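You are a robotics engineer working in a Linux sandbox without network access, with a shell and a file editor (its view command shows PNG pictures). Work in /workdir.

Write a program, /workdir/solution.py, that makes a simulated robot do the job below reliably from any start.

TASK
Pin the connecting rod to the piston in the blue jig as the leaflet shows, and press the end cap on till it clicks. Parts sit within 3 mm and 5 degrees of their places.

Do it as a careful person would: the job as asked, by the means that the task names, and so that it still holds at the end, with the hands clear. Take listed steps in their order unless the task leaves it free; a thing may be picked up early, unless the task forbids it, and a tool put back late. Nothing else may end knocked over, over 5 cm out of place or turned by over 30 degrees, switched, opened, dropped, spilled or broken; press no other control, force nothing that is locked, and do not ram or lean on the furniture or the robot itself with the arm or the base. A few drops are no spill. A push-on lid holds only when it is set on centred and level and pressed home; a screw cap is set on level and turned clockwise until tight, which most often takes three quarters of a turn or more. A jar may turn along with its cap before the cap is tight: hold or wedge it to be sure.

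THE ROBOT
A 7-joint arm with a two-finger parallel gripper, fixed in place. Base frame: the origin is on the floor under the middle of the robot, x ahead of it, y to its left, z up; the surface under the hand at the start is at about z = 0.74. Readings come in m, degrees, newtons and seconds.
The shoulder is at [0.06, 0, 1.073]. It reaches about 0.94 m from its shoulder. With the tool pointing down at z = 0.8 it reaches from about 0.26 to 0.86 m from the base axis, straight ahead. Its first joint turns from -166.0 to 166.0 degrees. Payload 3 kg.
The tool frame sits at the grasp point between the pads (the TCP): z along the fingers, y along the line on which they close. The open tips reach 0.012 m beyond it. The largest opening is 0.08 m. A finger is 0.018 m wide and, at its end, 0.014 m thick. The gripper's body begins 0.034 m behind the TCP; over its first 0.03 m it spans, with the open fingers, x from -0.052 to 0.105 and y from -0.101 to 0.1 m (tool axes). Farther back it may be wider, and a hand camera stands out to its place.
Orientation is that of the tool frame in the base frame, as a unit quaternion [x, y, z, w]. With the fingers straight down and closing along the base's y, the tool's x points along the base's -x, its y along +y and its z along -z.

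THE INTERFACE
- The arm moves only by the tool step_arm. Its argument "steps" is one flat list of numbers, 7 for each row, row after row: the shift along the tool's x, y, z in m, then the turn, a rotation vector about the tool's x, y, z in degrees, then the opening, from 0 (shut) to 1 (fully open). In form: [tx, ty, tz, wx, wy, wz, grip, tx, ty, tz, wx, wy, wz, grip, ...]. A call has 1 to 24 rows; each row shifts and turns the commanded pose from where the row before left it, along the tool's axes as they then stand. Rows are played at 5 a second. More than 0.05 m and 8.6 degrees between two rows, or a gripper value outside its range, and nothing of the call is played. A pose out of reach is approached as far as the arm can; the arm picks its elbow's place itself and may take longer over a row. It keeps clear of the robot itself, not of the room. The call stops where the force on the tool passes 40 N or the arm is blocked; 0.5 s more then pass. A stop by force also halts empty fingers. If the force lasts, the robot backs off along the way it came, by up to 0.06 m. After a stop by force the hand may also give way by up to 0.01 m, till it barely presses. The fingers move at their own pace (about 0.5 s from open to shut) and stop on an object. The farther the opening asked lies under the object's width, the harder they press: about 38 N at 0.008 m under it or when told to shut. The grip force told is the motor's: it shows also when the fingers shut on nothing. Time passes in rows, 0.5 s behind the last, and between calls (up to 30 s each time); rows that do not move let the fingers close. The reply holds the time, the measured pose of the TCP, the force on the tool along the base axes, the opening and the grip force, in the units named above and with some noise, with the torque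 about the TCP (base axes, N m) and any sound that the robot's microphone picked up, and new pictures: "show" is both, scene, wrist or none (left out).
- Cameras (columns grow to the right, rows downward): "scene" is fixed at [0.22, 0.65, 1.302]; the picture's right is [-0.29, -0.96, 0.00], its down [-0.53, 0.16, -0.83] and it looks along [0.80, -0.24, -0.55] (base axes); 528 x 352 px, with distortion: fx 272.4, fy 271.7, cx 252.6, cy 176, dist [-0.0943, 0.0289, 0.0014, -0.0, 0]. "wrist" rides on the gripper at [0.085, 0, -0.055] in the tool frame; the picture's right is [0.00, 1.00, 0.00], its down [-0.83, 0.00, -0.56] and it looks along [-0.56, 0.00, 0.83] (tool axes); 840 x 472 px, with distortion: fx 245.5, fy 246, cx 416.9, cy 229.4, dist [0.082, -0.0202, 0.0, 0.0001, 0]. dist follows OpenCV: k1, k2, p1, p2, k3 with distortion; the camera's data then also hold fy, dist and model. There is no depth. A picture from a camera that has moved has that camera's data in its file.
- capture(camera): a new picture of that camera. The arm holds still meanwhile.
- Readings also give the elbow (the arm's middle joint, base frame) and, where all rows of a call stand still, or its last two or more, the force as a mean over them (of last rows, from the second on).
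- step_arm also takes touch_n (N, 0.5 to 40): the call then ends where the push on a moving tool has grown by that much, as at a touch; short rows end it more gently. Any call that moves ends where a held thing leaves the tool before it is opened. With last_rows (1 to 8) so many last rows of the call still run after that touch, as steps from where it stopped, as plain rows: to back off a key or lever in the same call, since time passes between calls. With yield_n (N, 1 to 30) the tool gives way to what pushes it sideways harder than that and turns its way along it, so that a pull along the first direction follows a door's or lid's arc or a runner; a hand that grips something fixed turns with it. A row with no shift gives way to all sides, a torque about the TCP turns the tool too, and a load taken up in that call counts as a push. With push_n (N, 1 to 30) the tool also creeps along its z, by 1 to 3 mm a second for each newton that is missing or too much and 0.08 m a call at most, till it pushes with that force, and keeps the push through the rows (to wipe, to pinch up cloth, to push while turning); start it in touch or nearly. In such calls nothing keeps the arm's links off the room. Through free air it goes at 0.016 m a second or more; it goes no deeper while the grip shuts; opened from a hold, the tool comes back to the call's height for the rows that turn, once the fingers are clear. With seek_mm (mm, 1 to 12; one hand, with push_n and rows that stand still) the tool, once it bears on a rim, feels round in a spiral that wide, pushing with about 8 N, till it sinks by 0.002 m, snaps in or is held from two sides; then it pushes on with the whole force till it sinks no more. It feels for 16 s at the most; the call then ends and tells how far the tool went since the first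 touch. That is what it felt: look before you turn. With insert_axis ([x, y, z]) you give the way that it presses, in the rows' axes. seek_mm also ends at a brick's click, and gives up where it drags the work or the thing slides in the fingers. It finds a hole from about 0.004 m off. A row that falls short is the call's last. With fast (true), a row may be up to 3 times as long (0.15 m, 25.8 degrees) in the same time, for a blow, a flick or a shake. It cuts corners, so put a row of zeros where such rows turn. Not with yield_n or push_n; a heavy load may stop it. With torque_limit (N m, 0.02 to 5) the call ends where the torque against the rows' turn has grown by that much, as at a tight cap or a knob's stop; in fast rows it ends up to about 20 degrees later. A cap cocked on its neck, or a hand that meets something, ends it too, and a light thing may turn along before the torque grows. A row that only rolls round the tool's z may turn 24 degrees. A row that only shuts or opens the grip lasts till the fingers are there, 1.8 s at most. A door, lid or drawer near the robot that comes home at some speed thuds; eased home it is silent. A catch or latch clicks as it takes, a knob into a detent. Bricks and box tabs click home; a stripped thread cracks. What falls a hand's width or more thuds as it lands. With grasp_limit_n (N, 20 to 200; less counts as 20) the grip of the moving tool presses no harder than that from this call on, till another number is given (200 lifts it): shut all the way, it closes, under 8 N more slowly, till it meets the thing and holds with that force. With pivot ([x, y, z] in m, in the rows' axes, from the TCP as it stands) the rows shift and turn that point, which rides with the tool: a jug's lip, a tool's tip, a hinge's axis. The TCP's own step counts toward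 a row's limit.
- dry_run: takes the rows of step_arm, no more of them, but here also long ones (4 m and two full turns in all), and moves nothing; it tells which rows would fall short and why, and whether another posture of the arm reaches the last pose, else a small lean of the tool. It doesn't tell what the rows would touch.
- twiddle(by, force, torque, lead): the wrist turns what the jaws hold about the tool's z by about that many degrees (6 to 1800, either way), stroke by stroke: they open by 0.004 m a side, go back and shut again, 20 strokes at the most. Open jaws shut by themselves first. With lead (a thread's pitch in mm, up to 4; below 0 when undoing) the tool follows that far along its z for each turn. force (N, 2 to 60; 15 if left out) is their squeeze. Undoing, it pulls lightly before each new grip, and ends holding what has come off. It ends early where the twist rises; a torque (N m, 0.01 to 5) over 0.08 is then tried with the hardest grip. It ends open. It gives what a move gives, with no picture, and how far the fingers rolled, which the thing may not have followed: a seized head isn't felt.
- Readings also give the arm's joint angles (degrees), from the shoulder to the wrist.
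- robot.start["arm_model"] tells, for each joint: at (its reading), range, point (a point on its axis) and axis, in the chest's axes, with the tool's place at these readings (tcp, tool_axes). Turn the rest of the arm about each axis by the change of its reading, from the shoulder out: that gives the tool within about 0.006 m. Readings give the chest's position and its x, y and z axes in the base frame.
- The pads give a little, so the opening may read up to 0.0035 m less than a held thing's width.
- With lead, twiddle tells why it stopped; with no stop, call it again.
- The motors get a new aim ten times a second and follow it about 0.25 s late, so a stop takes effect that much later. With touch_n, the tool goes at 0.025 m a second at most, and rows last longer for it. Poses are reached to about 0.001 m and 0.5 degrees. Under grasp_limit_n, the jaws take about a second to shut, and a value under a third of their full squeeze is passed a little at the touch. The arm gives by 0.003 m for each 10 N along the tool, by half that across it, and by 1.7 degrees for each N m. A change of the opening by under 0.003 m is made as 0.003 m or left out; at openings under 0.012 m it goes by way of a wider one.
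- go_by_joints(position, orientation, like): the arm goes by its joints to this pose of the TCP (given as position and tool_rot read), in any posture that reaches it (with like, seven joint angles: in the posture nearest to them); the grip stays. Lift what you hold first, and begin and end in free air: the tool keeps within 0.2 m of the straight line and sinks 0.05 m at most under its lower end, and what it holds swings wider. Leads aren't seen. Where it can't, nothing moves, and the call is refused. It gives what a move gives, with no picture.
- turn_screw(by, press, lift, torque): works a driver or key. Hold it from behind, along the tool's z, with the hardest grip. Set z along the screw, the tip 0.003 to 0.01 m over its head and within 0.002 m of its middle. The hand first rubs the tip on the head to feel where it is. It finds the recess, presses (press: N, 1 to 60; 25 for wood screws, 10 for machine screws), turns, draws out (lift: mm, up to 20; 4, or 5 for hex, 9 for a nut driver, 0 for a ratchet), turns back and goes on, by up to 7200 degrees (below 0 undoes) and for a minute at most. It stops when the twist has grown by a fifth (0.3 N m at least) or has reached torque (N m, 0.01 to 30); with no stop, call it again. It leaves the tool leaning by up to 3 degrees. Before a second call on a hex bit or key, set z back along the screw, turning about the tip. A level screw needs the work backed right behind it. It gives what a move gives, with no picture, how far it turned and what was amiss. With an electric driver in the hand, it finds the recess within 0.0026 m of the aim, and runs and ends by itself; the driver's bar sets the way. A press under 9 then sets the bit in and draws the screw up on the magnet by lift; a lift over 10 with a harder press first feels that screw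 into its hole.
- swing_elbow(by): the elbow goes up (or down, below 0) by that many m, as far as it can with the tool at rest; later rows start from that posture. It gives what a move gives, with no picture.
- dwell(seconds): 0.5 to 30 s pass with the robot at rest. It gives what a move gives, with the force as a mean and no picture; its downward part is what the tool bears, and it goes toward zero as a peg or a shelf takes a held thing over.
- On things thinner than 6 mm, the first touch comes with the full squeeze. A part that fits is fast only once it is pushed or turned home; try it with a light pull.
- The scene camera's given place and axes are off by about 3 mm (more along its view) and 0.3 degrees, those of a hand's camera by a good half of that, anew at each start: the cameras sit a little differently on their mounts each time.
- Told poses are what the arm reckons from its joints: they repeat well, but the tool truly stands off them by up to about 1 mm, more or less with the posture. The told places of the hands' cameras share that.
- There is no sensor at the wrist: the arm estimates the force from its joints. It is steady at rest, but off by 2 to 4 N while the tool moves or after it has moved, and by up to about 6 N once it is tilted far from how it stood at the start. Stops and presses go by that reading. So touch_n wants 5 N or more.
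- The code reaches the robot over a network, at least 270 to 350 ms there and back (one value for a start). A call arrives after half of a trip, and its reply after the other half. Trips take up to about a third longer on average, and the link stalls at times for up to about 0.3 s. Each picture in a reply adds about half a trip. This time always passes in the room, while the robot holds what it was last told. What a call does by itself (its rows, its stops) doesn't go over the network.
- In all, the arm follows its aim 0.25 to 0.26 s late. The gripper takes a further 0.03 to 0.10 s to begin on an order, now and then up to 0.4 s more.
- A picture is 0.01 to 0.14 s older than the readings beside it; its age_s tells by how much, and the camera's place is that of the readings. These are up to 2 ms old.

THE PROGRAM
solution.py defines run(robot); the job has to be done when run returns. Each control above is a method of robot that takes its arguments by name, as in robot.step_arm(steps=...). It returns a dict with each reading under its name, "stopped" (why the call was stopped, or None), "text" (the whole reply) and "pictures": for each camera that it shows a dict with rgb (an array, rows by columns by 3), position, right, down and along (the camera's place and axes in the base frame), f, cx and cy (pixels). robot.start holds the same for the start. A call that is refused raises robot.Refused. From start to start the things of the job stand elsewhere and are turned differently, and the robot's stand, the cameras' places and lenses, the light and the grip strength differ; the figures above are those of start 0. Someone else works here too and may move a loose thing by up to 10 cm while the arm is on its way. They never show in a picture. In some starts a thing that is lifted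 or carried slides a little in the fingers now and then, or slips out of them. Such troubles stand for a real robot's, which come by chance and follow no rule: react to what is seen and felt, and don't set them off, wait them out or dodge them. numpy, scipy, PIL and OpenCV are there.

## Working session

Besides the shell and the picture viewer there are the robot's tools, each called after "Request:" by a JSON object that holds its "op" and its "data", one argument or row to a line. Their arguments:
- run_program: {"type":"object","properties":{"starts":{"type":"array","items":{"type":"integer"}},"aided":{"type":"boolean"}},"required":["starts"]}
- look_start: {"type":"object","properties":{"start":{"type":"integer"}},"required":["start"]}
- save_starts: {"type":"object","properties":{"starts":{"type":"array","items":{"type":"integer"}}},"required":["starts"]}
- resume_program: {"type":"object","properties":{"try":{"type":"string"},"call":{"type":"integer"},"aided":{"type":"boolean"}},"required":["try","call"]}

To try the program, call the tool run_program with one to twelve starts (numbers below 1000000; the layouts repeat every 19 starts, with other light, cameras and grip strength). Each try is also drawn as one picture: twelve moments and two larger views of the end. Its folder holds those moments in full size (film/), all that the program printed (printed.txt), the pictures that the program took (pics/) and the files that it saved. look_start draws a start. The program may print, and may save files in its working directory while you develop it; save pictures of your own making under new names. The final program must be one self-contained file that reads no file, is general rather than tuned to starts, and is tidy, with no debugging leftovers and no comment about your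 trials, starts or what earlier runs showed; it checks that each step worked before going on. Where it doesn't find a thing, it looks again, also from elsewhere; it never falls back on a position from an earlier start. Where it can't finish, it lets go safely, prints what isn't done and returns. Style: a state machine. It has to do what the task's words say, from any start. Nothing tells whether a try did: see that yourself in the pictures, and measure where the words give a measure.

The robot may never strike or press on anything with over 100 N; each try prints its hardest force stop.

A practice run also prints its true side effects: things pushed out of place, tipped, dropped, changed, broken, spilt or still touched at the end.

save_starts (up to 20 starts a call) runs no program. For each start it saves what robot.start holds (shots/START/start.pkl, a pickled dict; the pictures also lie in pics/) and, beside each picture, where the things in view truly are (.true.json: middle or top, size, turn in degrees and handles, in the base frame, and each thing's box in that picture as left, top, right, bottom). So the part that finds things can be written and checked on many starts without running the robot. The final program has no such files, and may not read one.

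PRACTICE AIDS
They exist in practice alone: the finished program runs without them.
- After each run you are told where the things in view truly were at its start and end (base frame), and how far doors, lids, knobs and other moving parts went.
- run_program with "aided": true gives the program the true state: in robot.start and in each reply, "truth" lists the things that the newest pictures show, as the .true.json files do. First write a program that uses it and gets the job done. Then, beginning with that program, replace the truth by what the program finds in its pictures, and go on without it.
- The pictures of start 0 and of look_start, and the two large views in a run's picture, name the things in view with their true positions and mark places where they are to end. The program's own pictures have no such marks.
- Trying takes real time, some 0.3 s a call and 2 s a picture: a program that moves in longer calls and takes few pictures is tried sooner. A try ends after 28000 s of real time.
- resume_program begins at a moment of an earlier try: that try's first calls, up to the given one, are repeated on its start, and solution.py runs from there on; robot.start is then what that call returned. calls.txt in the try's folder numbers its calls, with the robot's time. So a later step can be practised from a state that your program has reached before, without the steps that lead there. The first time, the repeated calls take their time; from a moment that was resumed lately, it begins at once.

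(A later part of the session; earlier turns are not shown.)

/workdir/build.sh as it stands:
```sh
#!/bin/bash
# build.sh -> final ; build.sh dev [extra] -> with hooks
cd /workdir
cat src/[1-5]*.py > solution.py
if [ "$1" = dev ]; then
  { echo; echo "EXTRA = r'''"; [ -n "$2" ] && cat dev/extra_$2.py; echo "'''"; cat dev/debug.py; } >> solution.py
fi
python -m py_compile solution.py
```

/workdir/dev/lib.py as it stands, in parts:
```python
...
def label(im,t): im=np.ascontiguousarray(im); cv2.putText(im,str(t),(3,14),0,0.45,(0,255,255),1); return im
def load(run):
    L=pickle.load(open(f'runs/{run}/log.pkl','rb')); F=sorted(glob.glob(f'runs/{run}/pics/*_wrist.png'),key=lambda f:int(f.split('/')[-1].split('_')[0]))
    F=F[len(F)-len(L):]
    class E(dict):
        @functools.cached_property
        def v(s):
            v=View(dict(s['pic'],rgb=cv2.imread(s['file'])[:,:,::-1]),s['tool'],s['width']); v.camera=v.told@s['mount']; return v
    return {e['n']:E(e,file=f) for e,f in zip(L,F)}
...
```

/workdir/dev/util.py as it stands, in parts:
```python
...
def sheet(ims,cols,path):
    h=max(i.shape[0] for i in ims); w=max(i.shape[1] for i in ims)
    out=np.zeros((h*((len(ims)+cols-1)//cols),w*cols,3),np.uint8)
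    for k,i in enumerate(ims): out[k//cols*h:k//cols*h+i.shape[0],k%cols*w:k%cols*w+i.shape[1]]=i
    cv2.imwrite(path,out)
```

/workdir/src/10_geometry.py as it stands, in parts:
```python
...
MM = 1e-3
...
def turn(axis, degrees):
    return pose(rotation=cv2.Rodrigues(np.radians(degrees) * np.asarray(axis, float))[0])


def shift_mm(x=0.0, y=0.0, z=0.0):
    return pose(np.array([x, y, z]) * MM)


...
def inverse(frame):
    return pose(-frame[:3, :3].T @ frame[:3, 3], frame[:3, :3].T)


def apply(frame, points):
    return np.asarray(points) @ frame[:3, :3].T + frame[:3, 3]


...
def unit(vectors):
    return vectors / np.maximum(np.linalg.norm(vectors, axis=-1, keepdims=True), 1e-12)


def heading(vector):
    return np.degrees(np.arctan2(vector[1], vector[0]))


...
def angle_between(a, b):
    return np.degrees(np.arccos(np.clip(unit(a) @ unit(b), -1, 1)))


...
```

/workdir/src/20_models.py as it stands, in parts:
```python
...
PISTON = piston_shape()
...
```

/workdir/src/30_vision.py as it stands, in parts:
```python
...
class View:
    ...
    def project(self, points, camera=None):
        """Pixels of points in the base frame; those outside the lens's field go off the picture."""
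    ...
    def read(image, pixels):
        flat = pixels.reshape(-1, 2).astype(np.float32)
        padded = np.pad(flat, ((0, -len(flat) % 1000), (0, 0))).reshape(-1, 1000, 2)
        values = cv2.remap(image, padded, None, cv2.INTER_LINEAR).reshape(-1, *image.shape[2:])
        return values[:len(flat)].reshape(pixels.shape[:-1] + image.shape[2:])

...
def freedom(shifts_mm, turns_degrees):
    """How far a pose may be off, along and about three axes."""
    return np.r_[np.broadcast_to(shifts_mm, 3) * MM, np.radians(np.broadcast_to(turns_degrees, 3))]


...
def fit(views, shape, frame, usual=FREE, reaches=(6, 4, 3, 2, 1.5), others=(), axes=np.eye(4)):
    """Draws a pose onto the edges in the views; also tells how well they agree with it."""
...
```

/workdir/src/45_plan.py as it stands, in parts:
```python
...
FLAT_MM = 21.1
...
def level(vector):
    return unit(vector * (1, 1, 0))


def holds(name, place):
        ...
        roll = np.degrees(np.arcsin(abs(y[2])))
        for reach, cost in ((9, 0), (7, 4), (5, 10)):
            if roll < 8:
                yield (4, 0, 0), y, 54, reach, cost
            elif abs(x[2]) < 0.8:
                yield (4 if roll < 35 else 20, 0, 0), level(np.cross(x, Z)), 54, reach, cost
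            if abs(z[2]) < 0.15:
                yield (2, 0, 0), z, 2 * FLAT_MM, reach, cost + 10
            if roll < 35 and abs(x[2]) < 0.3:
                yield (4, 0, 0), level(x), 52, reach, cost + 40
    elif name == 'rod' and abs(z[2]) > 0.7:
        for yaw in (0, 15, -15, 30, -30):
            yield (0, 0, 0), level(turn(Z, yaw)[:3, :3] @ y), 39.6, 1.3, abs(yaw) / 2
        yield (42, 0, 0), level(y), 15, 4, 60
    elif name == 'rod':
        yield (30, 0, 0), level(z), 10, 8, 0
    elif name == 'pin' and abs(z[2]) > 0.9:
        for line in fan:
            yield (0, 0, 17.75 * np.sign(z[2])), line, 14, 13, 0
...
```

```bash
cd /workdir && ls runs && cat dev/util.py && cat runs/013_start15/printed.txt | head -150
```

```text
002_start0
003_start0
003_start4
004_start4
005_start4
006_start0
006_start1
007_start0
007_start1
008_start1
008_start10
008_start12
008_start15
008_start2
008_start6
008_start8
008_start9
009_start6
010_start4
011_start4
012_start4
013_start15
013_start7
013_start9
import numpy as np, cv2, pickle
def Kd(p): return np.array([[p['f'],0,p['cx']],[0,p['fy'],p['cy']],[0,0,1.]]), np.array(p['dist'],float)
def axes(p):
    A=np.array([p['right'],p['down'],p['along']],float); U,_,V=np.linalg.svd(A); return U@V
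def proj(p,X):
    X=np.asarray(X,float); q=(X-p['position'])@axes(p).T
    x=q[...,0]/q[...,2]; y=q[...,1]/q[...,2]; k1,k2,p1,p2,k3=p['dist']; r=x*x+y*y; g=1+k1*r+k2*r*r+k3*r**3
    return np.stack([p['f']*(x*g+2*p1*x*y+p2*(r+2*x*x))+p['cx'], p['fy']*(y*g+p1*(r+2*y*y)+2*p2*x*y)+p['cy']],-1)
def ray(p,uv):
    K,d=Kd(p); n=cv2.undistortPointsIter(np.asarray(uv,float).reshape(-1,1,2),K,d,None,None,(3,50,1e-9)).reshape(-1,2)
    v=np.c_[n,np.ones(len(n))]@axes(p); return v/np.linalg.norm(v,axis=1,keepdims=True)
def aimed(p,X,half,n=400,gain=1.0):
    """virtual pinhole view centred on X, half = half width in m at X"""
    X=np.array(X,float); a=X-p['position']; a/=np.linalg.norm(a); r=np.array(p['right'])-a*(a@p['right']); r/=np.linalg.norm(r); d=np.cross(a,r)
    g=np.linspace(-half,half,n); P=X-g[None,:,None]*r-g[:,None,None]*d
    uv=proj(p,P).astype(np.float32)
    return np.clip(cv2.remap(p['rgb'][:,:,::-1].astype(np.float32),uv[...,0],uv[...,1],cv2.INTER_CUBIC)*gain,0,255).astype(np.uint8)
def ortho(p,c,yaw,hx,hy,res):
    ex=np.array([np.cos(yaw),np.sin(yaw),0]); ey=np.array([-np.sin(yaw),np.cos(yaw),0])
    gx=np.arange(-hx,hx,res); gy=np.arange(hy,-hy,-res)
    P=np.array(c)+gx[None,:,None]*ex+gy[:,None,None]*ey
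    uv=proj(p,P).astype(np.float32)
    return cv2.remap(np.ascontiguousarray(p['rgb'][:,:,::-1]),uv[...,0],uv[...,1],cv2.INTER_CUBIC)
def sheet(ims,cols,path):
    h=max(i.shape[0] for i in ims); w=max(i.shape[1] for i in ims)
    out=np.zeros((h*((len(ims)+cols-1)//cols),w*cols,3),np.uint8)
    for k,i in enumerate(ims): out[k//cols*h:k//cols*h+i.shape[0],k%cols*w:k%cols*w+i.shape[1]]=i
    cv2.imwrite(path,out)
[find_jig:piston] #0 t=0.0
[survey:piston] #2 t=4.9
[calibrate_camera:piston] #22 t=41.3
    mount [ 0.01 -0.98  1.46  0.1   0.14 -0.11] jig [684.32  81.47 739.86   0.     0.06  89.94]
[find_parts:piston] #22 t=41.3
    cpu 9.7
     piston [594.57 356.79 765.27] tilt 9.7 yaw 0 err [-0.43 -0.21  0.27] 10
     rod [794.72 185.88 747.3 ] tilt 0.2 yaw -25 err [-0.28 -1.12 -0.7 ] 0
     pin [530.84  60.42 757.95] tilt 0.2 yaw 4 err [-1.16 -0.58 -0.05] 0
     cap [ 645.99 -191.98  744.41] tilt 0.2 yaw 1 err [-1.01 -0.98 -0.59] 0
[locate:piston] #22 t=41.3
    colour 0.97 q 0.69
     piston [594.54 356.56 765.07] tilt 9.9 yaw -1 err [-0.46 -0.44  0.07] 10
[find_circlip:piston] #26 t=57.6
[choose_grip:piston] #36 t=88.6
    move JIG open 76 w 54 pick yaw/lean -1 8 goal [684.4  134.29 784.07] 90 2
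[pick:piston] #37 t=88.6
    #42 t=100.1 {'touch_n': 8}   [0.5951, 0.3568, 0.7682] [0.1, -0.1, 0.1] 0.076 
    held #46 q 0.81 at [ 4.39 -0.12  2.59] change [-0.38 -0.14  0.28  0.03 -0.07  0.32] w 53.5
[lay_piston:piston] #46 t=104.3
    held #48 q 0.79 at [3.98 0.81 2.6 ] change [-0.42  0.93  0.01 -0.19  0.08 -0.33] w 53.5 | vs seat [ 0.63 -0.33 28.78 -0.   -0.05  0.58]
    held #52 q 0.85 at [3.48 1.09 2.33] change [-0.5   0.28 -0.27 -0.08 -0.3   0.19] w 53.5 | vs seat [-0.14  0.36  7.82 -0.5  -0.43 -0.08]
    held #58 q 0.85 at [3.56 1.09 2.67] change [ 0.08 -0.01  0.34  0.02 -0.41 -0.09] w 53.5 | vs seat [-0.06 -0.45  7.72  0.05 -0.43  0.32]
    held #64 q 0.86 at [3.6  0.69 2.34] change [ 0.04 -0.4  -0.33  0.01  0.03  0.11] w 53.5 | vs seat [-0.09 -0.25  8.06 -0.29 -0.09 -0.02]
    #70 t=152.6 {'touch_n': 6} STOP stopped in row 3: the force on the tool changed by as much as was asked; the commanded pose now lies on the row's line, as far along as the tool got [0.6844, 0.1338, 0.7867] [-0.1, 0.6, -1.9] 0.0535 
[check_piston:piston] #73 t=157.9
    off seat [ 0.02 -0.21  0.36 -0.21 -0.74 -0.38]
[locate:rod] #77 t=163.2
    colour 0.59 q 0.8
     rod [794.62 186.14 747.49] tilt 0.4 yaw -25 err [-0.38 -0.86 -0.51] 0
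[choose_grip:rod] #81 t=169.0
    move JIG open 62 w 40 pick yaw/lean -175 4 goal [684.15  42.02 790.98] -60 4
[pick:rod] #82 t=169.0
    #87 t=182.9 {'touch_n': 8}   [0.7606, 0.2041, 0.7592] [0.0, -2.2, -0.1] 0.0615 
    held #91 q 0.46 at [-4.32 -0.41 13.38] change [-3.52 -0.2   1.32 -2.15  0.9  -0.14] w 39.6
[lay_rod:rod] #91 t=187.0
    held #94 q 0.69 at [ 0.18  0.15 12.12] change [ 4.5   0.57 -1.26  2.16 -0.98  0.8 ] w 39.6 | vs seat [-34.3   -0.86  30.9    1.32   1.77  -0.34]
    held #97 q 0.59 at [ 0.23 -0.24 11.96] change [ 0.05 -0.4  -0.16  0.89 -0.06  0.6 ] w 39.6 | vs seat [-38.92  -0.26   7.24   0.4    0.3   -0.46]
    held #101 q 0.63 at [ 0.36 -0.34 11.83] change [ 0.12 -0.09 -0.13  0.3  -0.14  0.22] w 39.6 | vs seat [-38.58  -0.08   7.26   0.25   0.23  -0.28]
    #102 t=213.6 {'touch_n': 6} STOP stopped in row 7: the force on the tool changed by as much as was asked; the commanded pose now lies on the row's line, as far along as the tool got [0.6848, 0.0037, 0.791] [0.6, -1.7, -0.7] 0.0396 
[slide_rod:rod] #102 t=213.6
    held #103 q 0.65 at [ 0.25 -0.45 11.85] change [-0.1  -0.11  0.01  0.05 -0.52  0.1 ] w 39.6 | vs seat [-38.8   -0.29  -0.55  -0.19   0.55  -0.26]
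    #104 t=219.5 {'touch_n': 8}   [0.685, 0.0425, 0.7912] [0.2, -8.9, -1.2] 0.0396 
    held #105 q 0.36 at [ 0.36 -0.63 11.83] change [ 0.1  -0.18 -0.02 -0.3  -0.51 -0.01] w 39.6 | vs seat [-0.02 -0.23 -0.31 -0.66  0.93 -0.24]
[check_rod:rod] #108 t=226.3
    off seat [-0.02  0.19  0.21  0.95  0.11  0.49]
[locate:pin] #112 t=231.4
    colour 0.47 q 0.69
     pin [531.12  60.57 757.97] tilt 0.1 yaw -8 err [-0.88 -0.43 -0.03] 0
[choose_grip:pin] #116 t=236.0
    move JIG open 36 w 14 pick yaw/lean 90 0 goal [684.55 129.75 819.88] 90 0
[pick:pin] #118 t=236.0
    #123 t=248.2 {'touch_n': 8}   [0.5316, 0.0601, 0.774] [-0.2, -2.2, -0.6] 0.0365 
    held #127 q 0.65 at [-0.36  0.65 15.91] change [-0.1   0.62  0.17 -0.31 -0.35 -0.  ] w 13.4
[insert_pin:pin] #127 t=252.3
    held #129 q 0.73 at [-0.44  1.06 15.96] change [-0.07  0.41  0.05 -0.14  0.19 -0.  ] w 13.4 | vs seat [  1.     0.56  53.59  -0.7    0.83 -97.89]
    held #135 q 0.7 at [-0.44  1.02 16.  ] change [-0.01 -0.03  0.05 -0.06  0.02  0.  ] w 13.4 | vs seat [ -0.01  -0.12  42.65  -0.5    0.4  -97.89]
    #136 t=271.5 {'touch_n': 9}   [0.6851, 0.1288, 0.8153] [0.1, -2.3, 0.2] 0.0134 
[check_pin:pin] #139 t=277.1
[locate:cap] #143 t=282.5
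    colour 0.95 q 0.83
     cap [ 645.86 -192.14  744.27] tilt 0.5 yaw 3 err [-1.14 -1.14 -0.73] 0
[choose_grip:cap] #147 t=288.4
    move JIG open 41 w 19 pick yaw/lean -90 0 goal [684.61 129.73 814.98] 90 0
[pick:cap] #148 t=288.4
    #153 t=299.7 {'touch_n': 8}   [0.6473, -0.1917, 0.7553] [0.6, -2.4, 0.2] 0.041 
    held #157 q 0.55 at [-0.09 -0.35 10.64] change [-0.07 -0.33 -0.06 -0.06 -0.03  0.  ] w 17.5
[set_cap:cap] #157 t=303.8
    held #160 q 0.62 at [ 0.44  0.06 10.99] change [ 0.53  0.41  0.36  0.05 -0.05 -0.  ] w 17.5 | vs seat [-0.33 -0.18 19.83  0.79  0.53 92.39]
    held #166 q 0.65 at [ 0.05  0.37 10.78] change [-0.38  0.31 -0.21  0.06  0.58 -0.  ] w 17.5 | vs seat [ 0.56  0.07  7.63  0.95  0.77 92.88]
    held #171 q 0.65 at [ 0.17  0.48 10.71] change [ 0.11  0.12 -0.07  0.07 -1.44 -0.  ] w 17.5 | vs seat [ 0.19  0.26  7.91 -0.14 -0.81 92.86]
    held #177 q 0.58 at [ 0.21  0.55 10.59] change [ 0.04  0.07 -0.12  0.05 -0.55  0.  ] w 17.5 | vs seat [-0.27  0.41  7.34  0.29 -0.17 92.38]
    #183 t=355.9 {'touch_n': 6}   [0.6851, 0.1302, 0.8135] [0.7, -3.2, 0.3] 0.0175 
[press_cap:cap] #186 t=361.0
    #190 t=370.3 {'touch_n': 25} STOP stopped in row 21: the force on the tool changed by as much as was asked; the commanded pose now lies on the row's line, as far along as the tool got [0.6845, 0.1302, 0.8187] [0.4, -2.5, 0.7] 0.0 {'heard': 'snap'}
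```

View /workdir/start0/pics/000_wrist.png

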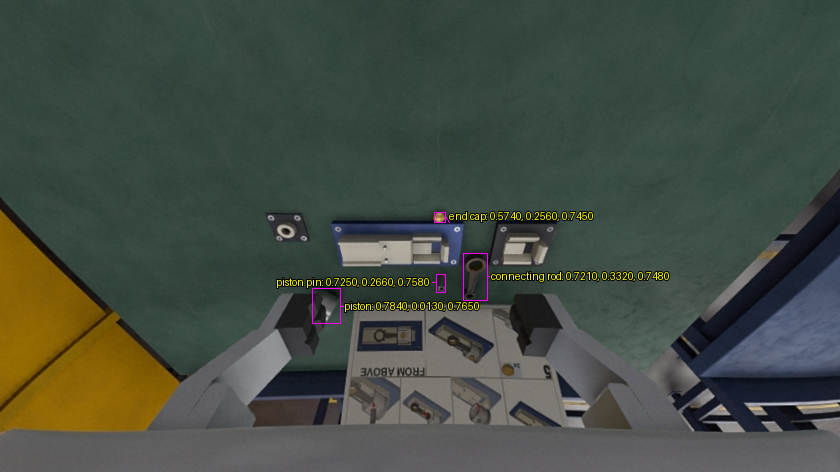

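```bash
cd /workdir && python - <<'E'
import re
p='src/45_plan.py'; s=open(p).read()
s=s.replace("""            if roll < 35 and abs(x[2]) < 0.3:
                yield (4, 0, 0), level(x), 52, reach, cost + 40
""","""        if abs(x[2]) < 0.3:
            up = unit(place[2, :3] * (0, 1, 1))
            yield 4 * X + (min(27, FLAT_MM / max(abs(up[2]), 0.1)) - 2) * up, x, 52, 9, 15
""")
open(p,'w').write(s)
E
./build.sh dev circlip
```

```text
(no output)
```

Request:
{"op": "run_program", "data": {
  "starts": [0,10,19,29,7,12],
  "aided": true
}}

```text
start 0: the program ran to its end; ended at 664 s after 358 calls; force stops 0; side effects: none; picture: runs/014_start0/film.png
truly, at the start (base frame, m): piston middle [0.784, 0.013, 0.765], turned -116.0 degrees; connecting rod middle [0.721, 0.332, 0.748], turned 179.0 degrees; piston pin middle [0.725, 0.266, 0.758], turned -45.0 degrees; end cap middle [0.574, 0.256, 0.745], turned 92.0 degrees
truly, at the end (base frame, m): piston middle [0.635, 0.235, 0.78], turned -90.0 degrees; connecting rod middle [0.635, 0.182, 0.779], turned -90.0 degrees; end cap middle [0.635, 0.23, 0.802], turned 1.0 degrees; leaflet middle [0.906, 0.285, 0.873], turned -90.0 degrees
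4
[pick:cap] #285 t=527.9
    #290 t=539.8 {'touch_n': 8} STOP stopped in row 10: the force on the tool changed by as much as was asked; the commanded pose now lies on the row's line, as far along as the tool got [0.5768, 0.2558, 0.7644] [1.0, -0.7, 3.1] 0.0408 
pick: the fingers met something on the way to the cap
[recover:cap] #290 t=539.8
[locate:cap] #293 t=545.2
    colour 0.95 q 0.82
     cap [575.68 255.88 744.91] tilt 0.3 yaw -4 err [ 1.68 -0.12 -0.09] 0
[choose_grip:cap] #297 t=551.1
    move JIG open 41 w 19 pick yaw/lean 180 4 goal [635.58 230.78 816.24] 90 4
[pick:cap] #298 t=551.1
    #303 t=563.0 {'touch_n': 8} STOP stopped in row 10: the force on the tool changed by as much as was asked; the commanded pose now lies on the row's line, as far along as the tool got [0.5767, 0.2558, 0.7642] [0.6, -0.2, -0.1] 0.041 
pick: the fingers met something on the way to the cap
[recover:cap] #303 t=563.0
[locate:cap] #306 t=568.4
    colour 0.96 q 0.85
     cap [575.7  255.88 744.34] tilt 0.4 yaw -4 err [ 1.7  -0.12 -0.66] 0
[choose_grip:cap] #310 t=574.3
    move JIG open 41 w 19 pick yaw/lean 180 4 goal [635.69 230.77 816.24] 90 4
[pick:cap] #311 t=574.3
    #316 t=586.2 {'touch_n': 8}   [0.5757, 0.2553, 0.756] [-0.6, -0.8, 1.0] 0.041 
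    held #320 q 0.64 at [-0.92 -0.34 10.65] change [ 0.03 -0.33 -0.07 -0.05 -0.14 -0.  ] w 17.3
[set_cap:cap] #320 t=590.2
    held #322 q 0.68 at [-1.37 -0.47 10.15] change [-0.45 -0.13 -0.5  -0.01  0.02 -0.  ] w 17.3 | vs seat [  0.13  -0.19  21.24   1.09  -0.88 175.63]
    held #328 q 0.64 at [ 2.46 -0.53 11.26] change [ 3.82 -0.06  1.11 -0.01  2.15 -0.  ] w 17.3 | vs seat [ -3.18   0.04   7.22   4.    -0.45 175.78]
    held #333 q 0.69 at [-0.76 -0.62  9.95] change [-3.22 -0.09 -1.31 -0.03 -0.68 -0.  ] w 17.4 | vs seat [  3.94  -0.37   8.74   0.23  -0.86 175.97]
    held #339 q 0.58 at [-0.89 -0.6   9.75] change [-0.13  0.01 -0.2  -0.03 -1.08 -0.  ] w 17.4 | vs seat [  1.37  -0.13   7.45  -0.55  -1.06 175.87]
    #345 t=640.0 {'touch_n': 6} STOP stopped in row 7: the force on the tool changed by as much as was asked; the commanded pose now lies on the row's line, as far along as the tool got [0.6356, 0.2309, 0.8148] [-1.0, -1.0, 1.0] 0.0174 
[press_cap:cap] #348 t=644.9
    #352 t=653.8 {'touch_n': 25} STOP stopped in row 21: the force on the tool changed by as much as was asked; the commanded pose now lies on the row's line, as far along as the tool got [0.6352, 0.231, 0.8201] [-2.8, -1.5, 6.2] 0.0 {'heard': 'snap'}

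start 10: the program ran to its end; ended at 425 s after 220 calls; force stops 0; side effects: pin piston is still touched; pin cap is still touched; picture: runs/014_start10/film.png
truly, at the start (base frame, m): piston middle [0.022, 0.792, 0.767], turned 75.0 degrees; connecting rod middle [0.114, 0.75, 0.748], turned 51.0 degrees; piston pin middle [0.269, 0.695, 0.758], turned -98.0 degrees; end cap middle [0.407, 0.447, 0.745], turned -44.0 degrees
truly, at the end (base frame, m): piston middle [0.215, 0.635, 0.78], turned 0.0 degrees; connecting rod middle [0.268, 0.635, 0.779], turned 0.0 degrees; piston pin middle [0.22, 0.635, 0.779], turned -8.0 degrees; end cap middle [0.213, 0.635, 0.807], turned 46.0 degrees; leaflet middle [0.162, 0.968, 0.873], turned 0.0 degrees
 -0.01  0.07] w 39.6 | vs seat [-39.42  -0.12   7.82   0.15   0.15  -0.28]
    #156 t=320.6 {'touch_n': 6} STOP stopped in row 7: the force on the tool changed by as much as was asked; the commanded pose now lies on the row's line, as far along as the tool got [0.3472, 0.6351, 0.7897] [0.9, -2.0, 0.2] 0.0396 
[slide_rod:rod] #156 t=320.6
    held #157 q 0.64 at [ 2.53 -0.65 10.71] change [ 0.31 -0.45 -0.17 -0.13  0.67  0.12] w 39.6 | vs seat [-38.79  -0.31   0.56   0.13  -0.63  -0.39]
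    #158 t=326.2 {'touch_n': 8}   [0.3082, 0.6346, 0.7908] [5.6, 0.5, -3.2] 0.0396 
    held #159 q 0.48 at [ 2.19 -0.2  11.06] change [-0.35  0.44  0.35  1.18 -1.15 -0.42] w 39.6 | vs seat [-0.24 -0.36  1.28  0.75  0.98 -0.17]
[check_rod:rod] #162 t=332.6
    off seat [-0.53 -0.09 -0.05  0.91  0.2  -0.58]
[locate:pin] #166 t=337.9
    colour 0.48 q 0.67
     pin [268.54 693.99 756.83] tilt 0.1 yaw -4 err [-0.46 -1.01 -1.17] 0
[choose_grip:pin] #170 t=342.0
    move JIG open 36 w 14 pick yaw/lean 90 0 goal [218.91 634.34 818.51] 180 0
[pick:pin] #172 t=342.0
    #177 t=352.3 {'touch_n': 8}   [0.2676, 0.6933, 0.7743] [-0.7, -1.5, -0.8] 0.0356 
    held #181 q 0.72 at [-0.4   0.46 17.63] change [ 0.06  0.45  0.07 -0.17  0.04 -0.  ] w 13.0
[insert_pin:pin] #181 t=356.4
    held #183 q 0.75 at [-1.    0.54 17.66] change [-0.6   0.08  0.03  0.02 -0.11  0.  ] w 13.0 | vs seat [  1.33   0.58  55.78   0.01  -0.24 -94.04]
    held #189 q 0.75 at [-1.24  0.77 17.78] change [-0.24  0.23  0.12 -0.1   0.14  0.  ] w 13.0 | vs seat [  0.51   0.34  41.86   0.43   0.06 -94.04]
    held #193 q 0.77 at [-1.58  0.47 17.76] change [-0.34 -0.3  -0.02  0.02 -0.06  0.  ] w 13.0 | vs seat [  0.15  -0.24  42.69   0.57  -0.45 -94.04]
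    #194 t=383.2 {'touch_n': 9}   [0.2207, 0.6347, 0.8152] [0.2, -0.7, -0.8] 0.013 
[check_pin:pin] #197 t=388.4
[locate:cap] #201 t=394.2
    colour 0.95 q 0.78
     cap [406.3  446.82 742.79] tilt 0.1 yaw -2 err [-0.7  -0.18 -2.21] 0
[choose_grip:cap] #205 t=399.5
    move JIG open 41 w 19 pick yaw/lean 90 0 goal [218.93 634.34 813.61] 180 0
[pick:cap] #206 t=399.5
    #211 t=409.6 {'touch_n': 8}   [0.4061, 0.4465, 0.7546] [-0.2, -2.1, -1.5] 0.041 
    held #215 q 0.48 at [-0.23  0.17 11.52] change [-0.2   0.17 -0.19 -0.   -0.24  0.  ] w 17.3
[set_cap:cap] #215 t=413.6
    held #217 q 0.63 at [3.9  0.2  7.45] change [ 4.13  0.03 -4.06 -0.    2.04  0.  ] w 17.3 | vs seat [ -2.82   0.73  25.98  -1.52   1.14 -92.49]
set_cap: the hand is held back
[recover:cap] #220 t=425.3

start 19: the program ran to its end; ended at 255 s after 122 calls; force stops 0; side effects: pin piston is still touched; picture: runs/014_start19/film.png
truly, at the start (base frame, m): piston middle [0.784, 0.013, 0.765], turned -116.0 degrees; connecting rod middle [0.721, 0.332, 0.748], turned 179.0 degrees; piston pin middle [0.725, 0.266, 0.758], turned -45.0 degrees; end cap middle [0.574, 0.256, 0.745], turned 92.0 degrees
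truly, at the end (base frame, m): piston middle [0.636, 0.235, 0.787], turned -90.0 degrees; connecting rod middle [0.721, 0.332, 0.748], turned 179.0 degrees; piston pin middle [0.725, 0.266, 0.758], turned -45.0 degrees; end cap middle [0.574, 0.256, 0.745], turned 92.0 degrees; leaflet middle [0.906, 0.285, 0.873], turned -90.0 degrees
38.1
[choose_grip:piston] #59 t=138.1
    move aside open 76 w 54 pick yaw/lean 115 52 goal [446.55 179.25 769.07] 116 29
[pick:piston] #60 t=138.1
    #65 t=153.8 {'touch_n': 8}   [0.447, 0.1839, 0.771] [-2.3, 1.8, 1.6] 0.0755 
    held #69 q 0.78 at [-1.72  0.7   7.69] change [ 0.37  0.69 -0.26  0.35 -0.32  0.46] w 53.7
[set_aside:piston] #69 t=157.9
    held #71 q 0.66 at [-1.81  0.44  7.93] change [-0.09 -0.26  0.24 -0.2  -0.7   0.21] w 53.7
    #73 t=165.9 {'touch_n': 6} STOP stopped in row 5: the force on the tool changed by as much as was asked; the commanded pose now lies on the row's line, as far along as the tool got [0.4486, 0.1788, 0.7697] [1.2, -1.9, 0.1] 0.0537 
[locate:piston] #76 t=171.1 [-50.8, 33.6, 60.8, 147.8, -9.5, 23.6, -98.7]
    colour 0.94 q 0.75
     piston [445.89 183.61 766.28] tilt 90.0 yaw -172 err [-1.11  0.61  0.28] 90
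[find_circlip:piston] #80 t=178.2
[choose_grip:piston] #80 t=178.2
    move aside open 76 w 54 pick yaw/lean 115 52 goal [446.52 179.25 768.27] 116 28
[pick:piston] #81 t=178.2
    #86 t=193.4 {'touch_n': 8}   [0.4471, 0.1852, 0.7717] [-1.7, 1.5, 1.1] 0.0757 
    held #90 q 0.73 at [-9.59  0.2   1.43] change [ -2.17   0.19  -4.97   0.68 -15.01   1.11] w 53.7
[set_aside:piston] #90 t=197.5
    held #92 q 0.77 at [-9.6   0.14  1.5 ] change [-0.01 -0.06  0.07  0.18 -0.8   0.37] w 53.7
    #94 t=204.7 {'touch_n': 6} STOP stopped in row 4: the force on the tool changed by as much as was asked; the commanded pose now lies on the row's line, as far along as the tool got [0.4495, 0.1782, 0.7726] [0.0, -0.8, -0.1] 0.0537 
[locate:piston] #97 t=210.0 [-41.1, 24.4, 55.5, 148.8, -23.0, 21.9, -82.9]
    colour 0.93 q 0.72
     piston [446.69 182.55 765.22] tilt 170.2 yaw -62 err [-0.31  0.55  0.22] 10
[find_circlip:piston] #101 t=215.9
[choose_grip:piston] #101 t=215.9
    move JIG open 76 w 54 pick yaw/lean -62 0 goal [634.47 236.16 782.94] 90 10
[pick:piston] #104 t=215.9
    #109 t=229.9 {'touch_n': 8}   [0.4496, 0.1814, 0.7684] [0.2, -0.1, 0.0] 0.0757 
    held #113 q 0.67 at [ 5.59 -0.26  3.71] change [-0.49 -0.25  0.01 -0.26 -0.56  0.  ] w 53.5
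[lay_piston:piston] #113 t=234.5
    held #115 q 0.74 at [5.38 1.25 3.58] change [-0.21  1.51 -0.14  0.41  0.7   0.49] w 53.5 | vs seat [-1.65 -1.78 31.16 -0.64  0.75 -1.  ]
    held #118 q 0.77 at [5.3  0.9  3.61] change [-0.08 -0.35  0.03 -0.43 -0.23 -0.24] w 53.5 | vs seat [-0.47 -0.24  6.52  0.29 -0.54 -0.06]
lay_piston: the hand is held back
[recover:piston] #122 t=255.1

start 29: the program ran to its end; ended at 195 s after 87 calls; force stops 0; side effects: pin piston is still touched; picture: runs/014_start29/film.png
truly, at the start (base frame, m): piston middle [0.022, 0.792, 0.767], turned 75.0 degrees; connecting rod middle [0.114, 0.75, 0.748], turned 51.0 degrees; piston pin middle [0.269, 0.695, 0.758], turned -98.0 degrees; end cap middle [0.407, 0.447, 0.745], turned -44.0 degrees
truly, at the end (base frame, m): piston middle [0.217, 0.636, 0.788], turned 0.0 degrees; connecting rod middle [0.114, 0.75, 0.748], turned 51.0 degrees; piston pin middle [0.269, 0.695, 0.758], turned -98.0 degrees; end cap middle [0.407, 0.447, 0.745], turned -44.0 degrees; leaflet middle [0.162, 0.968, 0.873], turned 0.0 degrees

     pin [269.25 694.31 757.64] tilt 0.5 yaw 8 err [ 0.25 -0.69 -0.36] 0
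     cap [406.78 446.9  743.72] tilt 0.1 yaw 0 err [-0.22 -0.1  -1.28] 0
[locate:piston] #22 t=38.3 [25.0, 56.6, 58.0, 95.7, -54.5, 60.4, -78.8]
     piston [ 21.61 791.69 766.96] tilt 140.3 yaw -105 err [-0.39 -0.31 -0.04] 141
[locate:piston] #26 t=56.8 [-33.5, 7.0, 101.0, 164.7, -23.4, 17.9, 21.9]
    #28 t=64.8 {'position': [np.float64(0.26615138263693777), np.float64(0.5338258417625497), np.float64(1.0201255980925723)], 'orientation': [np.float64(-0.5656064552256285), np.float64(0.8246752923466905), np.float64(0.0), np.float64(0.0)], 'like': [np.float64(68.88883049213351), 0, 0, 135, 0, 45, 0]}   [0.2659, 0.5336, 1.0204] [0.1, -0.6, -1.0] 0.08 
    colour 0.93 q 0.72
     piston [ 21.75 791.78 766.71] tilt 141.1 yaw -105 err [-0.25 -0.22 -0.29] 141
[find_circlip:piston] #32 t=72.6
[choose_grip:piston] #41 t=105.5
    move aside open 76 w 54 pick yaw/lean -105 44 goal [ 31.77 444.96 783.92] -176 46
[pick:piston] #43 t=105.5
    #49 t=124.5 {'touch_n': 8}   [0.0163, 0.7741, 0.7745] [1.2, 0.0, 1.5] 0.076 
    held #53 q 0.56 at [12.57  0.33 19.83] change [ 0.27  0.35 -0.22  0.21  0.52  0.41] w 53.5
[set_aside:piston] #53 t=128.5
    held #56 q 0.66 at [12.54  0.86 20.28] change [-0.03  0.52  0.45 -0.07 -1.03 -0.02] w 53.5
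    #58 t=141.0 {'touch_n': 6} STOP stopped in row 8: the force on the tool changed by as much as was asked; the commanded pose now lies on the row's line, as far along as the tool got [0.0306, 0.4454, 0.7855] [1.9, -1.3, -2.2] 0.0535 
[locate:piston] #61 t=146.3 [7.3, 51.8, 65.9, 140.7, -8.7, 35.5, -105.7]
    colour 0.94 q 0.79
     piston [ 24.34 444.36 766.27] tilt 90.0 yaw -109 err [-0.66 -0.64  0.27] 90
[find_circlip:piston] #65 t=153.1
[choose_grip:piston] #65 t=153.1
    move JIG open 76 w 54 pick yaw/lean 146 32 goal [209.06 634.33 781.57] 180 58
[pick:piston] #67 t=153.1
    #72 t=166.2 {'touch_n': 8}   [0.0243, 0.4429, 0.772] [1.6, -0.8, 0.1] 0.0755 
    held #76 q 0.76 at [4.79 0.69 8.66] change [ 0.03  0.68 -0.37 -0.28 -0.76  0.38] w 54.0
[lay_piston:piston] #76 t=170.3 [24.4, 37.7, 51.6, 154.6, -18.3, -7.9, -59.8]
    held #78 q 0.74 at [4.37 0.85 8.41] change [-0.42  0.16 -0.25  0.11  0.09 -0.28] w 54.0 | vs seat [ 1.16  0.72 29.59  0.12 -0.13  0.07]
    held #84 q 0.79 at [5.27 0.74 7.59] change [ 0.9  -0.11 -0.82  0.2   3.62 -0.79] w 54.0 | vs seat [-1.2   0.34 10.8   0.37  4.26  0.32]
lay_piston: the hand is held back
[recover:piston] #87 t=194.6

start 7: the program ran to its end; ended at 241 s after 137 calls; force stops 0; side effects: none; picture: runs/014_start7/film.png
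truly, at the start (base frame, m): piston middle [0.797, 0.158, 0.765], turned -96.0 degrees; connecting rod middle [0.71, -0.133, 0.748], turned -46.0 degrees; end cap middle [0.454, 0.156, 0.745], turned 171.0 degrees
truly, at the end (base frame, m): piston middle [0.635, 0.235, 0.78], turned -91.0 degrees; connecting rod middle [0.635, 0.182, 0.779], turned -90.0 degrees; leaflet middle [0.962, 0.207, 0.873], turned -89.0 degrees
 as much as was asked; the commanded pose now lies on the row's line, as far along as the tool got [0.6355, 0.1013, 0.7902] [0.7, 1.3, 0.7] 0.0392 
[slide_rod:rod] #88 t=166.9
    held #89 q 0.63 at [ 1.47 -0.24 10.2 ] change [ 0.18 -0.02 -0.11 -1.09 -0.8   0.1 ] w 39.2 | vs seat [-39.34  -0.22   0.36  -1.3    0.29  -0.52]
    #90 t=172.7 {'touch_n': 8}   [0.6357, 0.14, 0.7903] [0.6, -4.0, -1.5] 0.0392 
    held #91 q 0.44 at [ 1.63 -0.52 10.42] change [ 0.15 -0.28  0.22 -0.08 -0.43  0.19] w 39.2 | vs seat [-0.57 -0.09  0.28 -1.41  0.77 -0.72]
[check_rod:rod] #94 t=179.0
    off seat [-0.52  0.    0.64  0.01  0.01 -0.26]
[locate:pin] #98 t=184.7
    colour 0.99 q 0.54
     pin [875.51  13.23 746.61] tilt 89.3 yaw 92 err [128.51  -1.77 -11.39] 0
[choose_grip:pin] #102 t=189.9
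choose_grip: there is no room to grip the pin
    move JIG open 62 w 40 pick yaw/lean -31 0 goal [491.5  128.66 609.63] -32 89
[recover:pin] #102 t=189.9
[locate:pin] #105 t=195.7
    colour 0.98 q 0.54
     pin [875.49  13.1  746.49] tilt 89.7 yaw 91 err [128.49  -1.9  -11.51] 0
[choose_grip:pin] #109 t=199.4
choose_grip: there is no room to grip the pin
    move JIG open 62 w 40 pick yaw/lean -31 0 goal [494.12 129.53 607.52] -31 90
[recover:pin] #109 t=199.4
[locate:pin] #112 t=205.2
    colour 0.99 q 0.51
     pin [875.77  13.07 746.23] tilt 89.4 yaw 92 err [128.77  -1.93 -11.77] 0
[choose_grip:pin] #116 t=209.6
choose_grip: there is no room to grip the pin
    move JIG open 62 w 40 pick yaw/lean -31 0 goal [491.94 128.39 609.21] -32 89
[recover:pin] #116 t=209.6
[locate:pin] #119 t=216.1
    colour 0.99 q 0.54
     pin [875.85  13.17 746.14] tilt 89.0 yaw 92 err [128.85  -1.83 -11.86] 0
[choose_grip:pin] #123 t=219.7
choose_grip: there is no room to grip the pin
    move JIG open 62 w 40 pick yaw/lean -31 0 goal [491.07 127.09 609.89] -32 89
[recover:pin] #123 t=219.7
[locate:pin] #126 t=225.5
    colour 0.99 q 0.52
     pin [875.56  13.21 746.51] tilt 88.7 yaw 92 err [128.56  -1.79 -11.49] 0
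[choose_grip:pin] #130 t=229.8
choose_grip: there is no room to grip the pin
    move JIG open 62 w 40 pick yaw/lean -31 0 goal [490.89 126.8  610.29] -33 89
[recover:pin] #130 t=229.8
[locate:pin] #133 t=236.4
    colour 0.99 q 0.54
     pin [875.65  13.23 746.46] tilt 88.4 yaw 93 err [128.65  -1.77 -11.54] 0
[choose_grip:pin] #137 t=240.0
choose_grip: there is no room to grip the pin
    move JIG open 62 w 40 pick yaw/lean -31 0 goal [490.32 125.8  610.78] -33 88
[recover:pin] #137 t=240.0

start 12: the program ran to its end; ended at 427 s after 226 calls; force stops 0; side effects: none; picture: runs/014_start12/film.png
truly, at the start (base frame, m): piston middle [0.514, 0.133, 0.772], turned -23.0 degrees; connecting rod middle [0.752, 0.031, 0.748], turned 60.0 degrees; piston pin middle [0.511, 0.009, 0.758], turned -165.0 degrees; end cap middle [0.485, -0.057, 0.745], turned -50.0 degrees
truly, at the end (base frame, m): piston middle [0.585, 0.185, 0.78], turned -90.0 degrees; connecting rod middle [0.585, 0.132, 0.779], turned -90.0 degrees; end cap middle [0.585, 0.18, 0.802], turned 83.0 degrees; leaflet middle [0.917, 0.106, 0.873], turned -89.0 degrees
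 -0.25]
[check_rod:rod] #135 t=261.6
    off seat [-0.44  0.13  0.34  0.9   0.63 -0.65]
[locate:pin] #139 t=267.9
    colour 0.56 q 0.61
     pin [510.82   8.82 757.84] tilt 0.6 yaw 3 err [-0.18 -0.18 -0.16] 0
[choose_grip:pin] #143 t=273.0
    move JIG open 36 w 14 pick yaw/lean -90 0 goal [584.41 180.12 819.79] 90 1
[pick:pin] #144 t=273.0
    #149 t=285.5 {'touch_n': 8}   [0.513, 0.0093, 0.7755] [0.5, 0.6, 0.0] 0.0359 
    held #153 q 0.68 at [-0.38  0.06 17.48] change [-0.07  0.24  0.01 -0.03 -0.04  0.  ] w 13.2
[insert_pin:pin] #153 t=289.9
    held #156 q 0.74 at [ 0.48  0.21 18.22] change [ 0.86  0.15  0.74  0.01 -0.55  0.  ] w 13.2 | vs seat [-0.33 -0.84 55.25  0.35  0.3  92.77]
    held #160 q 0.73 at [ 0.09  0.23 17.85] change [-0.4   0.02 -0.36  0.1   0.88 -0.  ] w 13.2 | vs seat [ 0.8   0.17 42.2   1.51  1.82 92.67]
    held #166 q 0.73 at [ 0.06  0.13 17.71] change [-0.02 -0.1  -0.14  0.07 -0.06 -0.  ] w 13.2 | vs seat [ 0.07 -0.26 43.35  0.5   1.08 93.01]
    #167 t=321.6 {'touch_n': 9}   [0.5848, 0.1799, 0.8175] [1.1, 1.1, 0.2] 0.0132 
[check_pin:pin] #170 t=327.4
[locate:cap] #174 t=332.6
    colour 0.96 q 0.7
     cap [485.43 -57.21 743.65] tilt 0.2 yaw 1 err [ 0.43 -0.21 -1.35] 0
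[choose_grip:cap] #178 t=338.4
    move JIG open 41 w 19 pick yaw/lean -45 0 goal [584.4  180.11 814.89] 90 0
[pick:cap] #180 t=338.4
    #185 t=349.4 {'touch_n': 8}   [0.4872, -0.0573, 0.7558] [0.0, 1.0, -0.4] 0.0409 
    held #189 q 0.53 at [ 0.41 -0.17 11.34] change [-0.46 -0.18 -0.33 -0.07 -0.22 -0.  ] w 17.6
[set_cap:cap] #189 t=353.9
    held #191 q 0.52 at [ 1.03 -0.43 11.8 ] change [ 0.62 -0.26  0.46 -0.05 -0.16 -0.  ] w 17.6 | vs seat [ 0.58 -1.11 21.41  0.5   0.72 45.48]
    held #197 q 0.54 at [ 0.96 -0.14 11.65] change [-0.07  0.3  -0.15  0.07 -0.99  0.  ] w 17.6 | vs seat [ 0.12  0.39  7.97  0.01 -0.08 45.97]
    held #203 q 0.54 at [-2.16 -0.21 18.83] change [-3.12 -0.07  7.19  0.01 -6.21  0.  ] w 17.6 | vs seat [ 2.84  0.23  0.58 -1.82 -5.14 45.41]
    held #209 q 0.58 at [-0.49 -0.13 12.98] change [ 1.67  0.08 -5.86  0.   -2.15  0.  ] w 17.6 | vs seat [-0.83 -0.18 13.69 -0.44 -1.42 45.54]
    #213 t=402.6 {'touch_n': 6}   [0.5842, 0.1821, 0.8162] [0.1, -0.4, 1.0] 0.0176 
[press_cap:cap] #216 t=407.8
    #220 t=416.9 {'touch_n': 25} STOP stopped in row 21: the force on the tool changed by as much as was asked; the commanded pose now lies on the row's line, as far along as the tool got [0.5857, 0.1795, 0.8194] [-0.6, 0.5, 1.3] 0.0 {'heard': 'snap'}
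```

```bash
cd /workdir && cat > dev/x.py <<'E'
exec(open('dev/lib.py').read())
from util import ortho
ims=[]
for run in ['014_start0','014_start19','014_start10','014_start29','014_start7','014_start12','013_start15','009_start6']:
    L=load(run)
    es=[e for e in L.values() if e['state'].startswith('find_circlip')]
    print(run,[e['n'] for e in es])
    for k in range(4):
        if k>=len(es): ims.append(np.zeros((9,9,3),np.uint8)); continue
        e=es[k]; v=e.v; P=e['places']['piston']; s=np.sign(P[2,2])
        P2,q=fit([v],PISTON,P,freedom(1,1))
        F=P2@shift_mm(z=s*20.85)
        g=np.linspace(-12,12,200)*MM
        pts=apply(F,np.dstack([*np.meshgrid(g,g),np.zeros((200,200))]))
        im=v.read(v.rgb,v.project(pts))[:,:,::-1]
        ims.append(label(np.clip(im*1.4,0,255).astype(np.uint8),f"{run[4:]} {s:.0f} {np.linalg.norm(v.eye-F[:3,3])/MM:.0f} {angle_between(v.eye-F[:3,3],s*F[:3,2]):.0f}"))
sheet(ims,8,'pics/a.png')
E
python dev/x.py
```

```text
014_start0 [29, 32, 34, 37]
014_start19 [29, 32, 34, 37]
014_start10 [29, 32, 36]
014_start29 [35, 38, 41]
014_start7 [29, 31, 33, 35]
014_start12 [28, 30, 32, 35]
013_start15 [29, 32, 34, 36]
009_start6 [28, 30, 32, 35]
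```

View /workdir/pics/a.png

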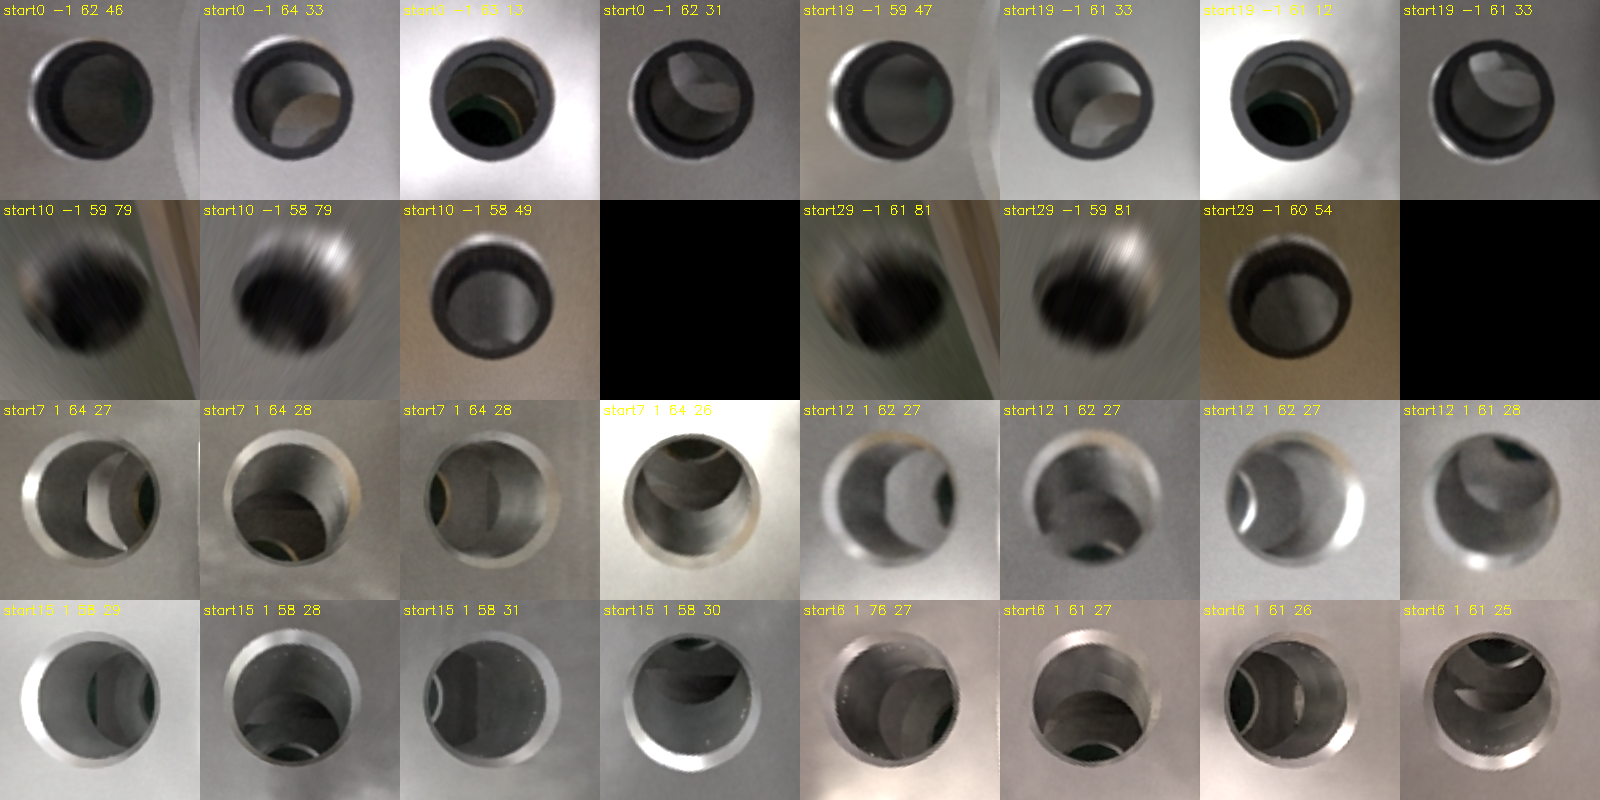

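```bash
cd /workdir && cat > dev/x.py <<'E'
exec(open('dev/lib.py').read())
def feats(v,P):
    eye=apply(inverse(P),v.eye); side=np.sign(eye[2])
    F=P@turn(X,0 if side>0 else 180)@shift_mm(z=20.85)
    F=F@turn(Z,heading(-apply(inverse(F),v.eye)))
    light=np.log(v.rgb.mean(axis=2)+6)
    ang=np.radians(np.arange(-180,180,10))
    def ring(r,z=0): return v.read(light,v.project(apply(F,np.c_[r*np.cos(ang),r*np.sin(ang),0*ang+z]*MM)))
    far=np.abs(ang)<0.8
    step=np.abs(ring(6.4)-ring(4.9))
    wall=ring(5.7,-1.4); 
    deep=[np.median((ring(5.7,z)-wall)[far]) for z in (-5,-7)]
    return np.array([np.median(step),np.percentile(step,30),np.median((ring(6.4)-wall)[far]),*deep,np.median(ring(10)-ring(6.4)),np.std(ring(6.4)), np.median(ring(6.4)-np.percentile(ring(3),20))])
for run in ['014_start0','014_start19','014_start10','014_start29','014_start7','014_start12','013_start15','013_start7','011_start4','009_start6']:
    L=load(run)
    es=[e for e in L.values() if e['state'].startswith('find_circlip')]
    for e in es:
        v=e.v; P=e['places']['piston']; s=np.sign(P[2,2])
        P2,q=fit([v],PISTON,P,freedom(1,1))
        F=P2@shift_mm(z=s*20.85)
        print(run,s,round(angle_between(v.eye-F[:3,3],s*F[:3,2])),round(q,2),feats(v,P2).round(2))
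E
python dev/x.py
```

```text
014_start0 -1.0 46 0.74 [ 0.31  0.16 -0.32 -0.07 -0.1   1.08  0.3   0.04]
014_start0 -1.0 33 0.66 [ 0.14  0.08 -0.26 -0.04  0.07  1.07  0.37 -0.01]
014_start0 -1.0 13 0.7 [0.56 0.44 0.36 0.25 0.1  1.14 0.32 1.89]
014_start0 -1.0 31 0.69 [ 0.36  0.24 -0.05  0.    0.14  1.12  0.29 -0.05]
014_start19 -1.0 47 0.69 [ 0.38  0.28 -0.26 -0.01 -0.08  1.08  0.23 -0.13]
014_start19 -1.0 33 0.66 [ 0.24  0.12 -0.22  0.    0.13  1.01  0.35 -0.1 ]
014_start19 -1.0 12 0.71 [0.64 0.29 0.33 0.23 0.14 1.05 0.35 1.87]
014_start19 -1.0 33 0.62 [ 0.44  0.37 -0.09  0.09  0.09  1.05  0.27 -0.27]
014_start10 -1.0 79 0.56 [0.61 0.54 1.07 1.3  1.52 0.34 0.43 1.31]
014_start10 -1.0 79 0.78 [0.39 0.32 1.75 1.52 1.73 0.35 0.6  1.16]
014_start10 -1.0 49 0.55 [ 0.39  0.24  0.43  0.83  0.83  0.81  0.36 -0.15]
014_start29 -1.0 81 0.61 [0.63 0.42 1.2  1.25 1.72 0.26 0.4  1.49]
014_start29 -1.0 81 0.76 [0.41 0.3  2.08 1.93 2.18 0.31 0.61 1.52]
014_start29 -1.0 54 0.58 [ 0.5   0.34  0.31  1.03  0.87  0.81  0.57 -0.2 ]
014_start7 1.0 27 0.75 [ 0.16  0.1   0.1  -0.06  0.34  0.69  0.41  0.02]
014_start7 1.0 28 0.66 [ 0.18  0.12  0.2  -0.09 -0.12  0.44  0.49  0.73]
014_start7 1.0 28 0.79 [ 0.09  0.04  0.16 -0.2  -0.18  0.37  0.36  0.03]
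014_start7 1.0 26 0.7 [0.13 0.08 0.1  0.06 0.1  1.08 0.55 0.63]
014_start12 1.0 27 0.69 [ 0.23  0.1   0.11 -0.07  0.64  0.56  0.22  0.11]
014_start12 1.0 27 0.61 [ 0.16  0.09  0.11 -0.13 -0.23  0.41  0.45  0.32]
014_start12 1.0 27 0.71 [ 0.16  0.09  0.75 -0.12 -0.23  0.45  0.53  0.3 ]
014_start12 1.0 28 0.62 [ 0.2   0.12  0.17 -0.03  0.03  0.68  0.39  0.14]
013_start15 1.0 29 0.66 [ 0.11  0.07  0.07 -0.17 -0.43  0.77  0.32  0.36]
013_start15 1.0 28 0.63 [ 0.22  0.14  0.24 -0.07 -0.15  0.48  0.48  0.55]
013_start15 1.0 31 0.78 [ 0.11  0.07  0.69 -0.18 -0.2   0.54  0.5   0.14]
013_start15 1.0 30 0.67 [ 0.14  0.06  0.2  -0.06 -0.12  0.45  0.44  0.68]
013_start7 1.0 27 0.73 [ 0.1   0.05  0.07 -0.04  0.23  0.7   0.4   0.01]
013_start7 1.0 29 0.68 [ 0.21  0.11  0.29 -0.12 -0.17  0.39  0.47  0.8 ]
013_start7 1.0 29 0.81 [ 0.08  0.05  0.19 -0.17 -0.15  0.37  0.4   0.04]
013_start7 1.0 26 0.64 [ 0.14  0.06  0.12 -0.01  0.01  1.04  0.52  0.53]
011_start4 1.0 29 0.71 [ 0.13  0.08  0.08 -0.17 -0.32  0.73  0.35  0.26]
011_start4 1.0 26 0.58 [ 0.28  0.15  0.26 -0.06 -0.1   0.85  0.51  0.35]
011_start4 1.0 27 0.82 [ 0.14  0.05  0.54 -0.21 -0.28  0.83  0.46  0.28]
011_start4 1.0 28 0.61 [ 0.25  0.14  0.16 -0.11 -0.11  0.75  0.47  0.29]
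009_start6 1.0 27 0.69 [ 0.17  0.11  0.08 -0.18  0.01  1.03  0.47  0.14]
009_start6 1.0 27 0.6 [ 0.14  0.06  0.11 -0.04 -0.09  0.59  0.53  0.61]
009_start6 1.0 26 0.85 [ 0.25  0.14  0.39 -0.24 -0.18  0.94  0.65  0.3 ]
009_start6 1.0 25 0.68 [ 0.28  0.13  0.26 -0.12 -0.15  0.7   0.57  0.42]
```

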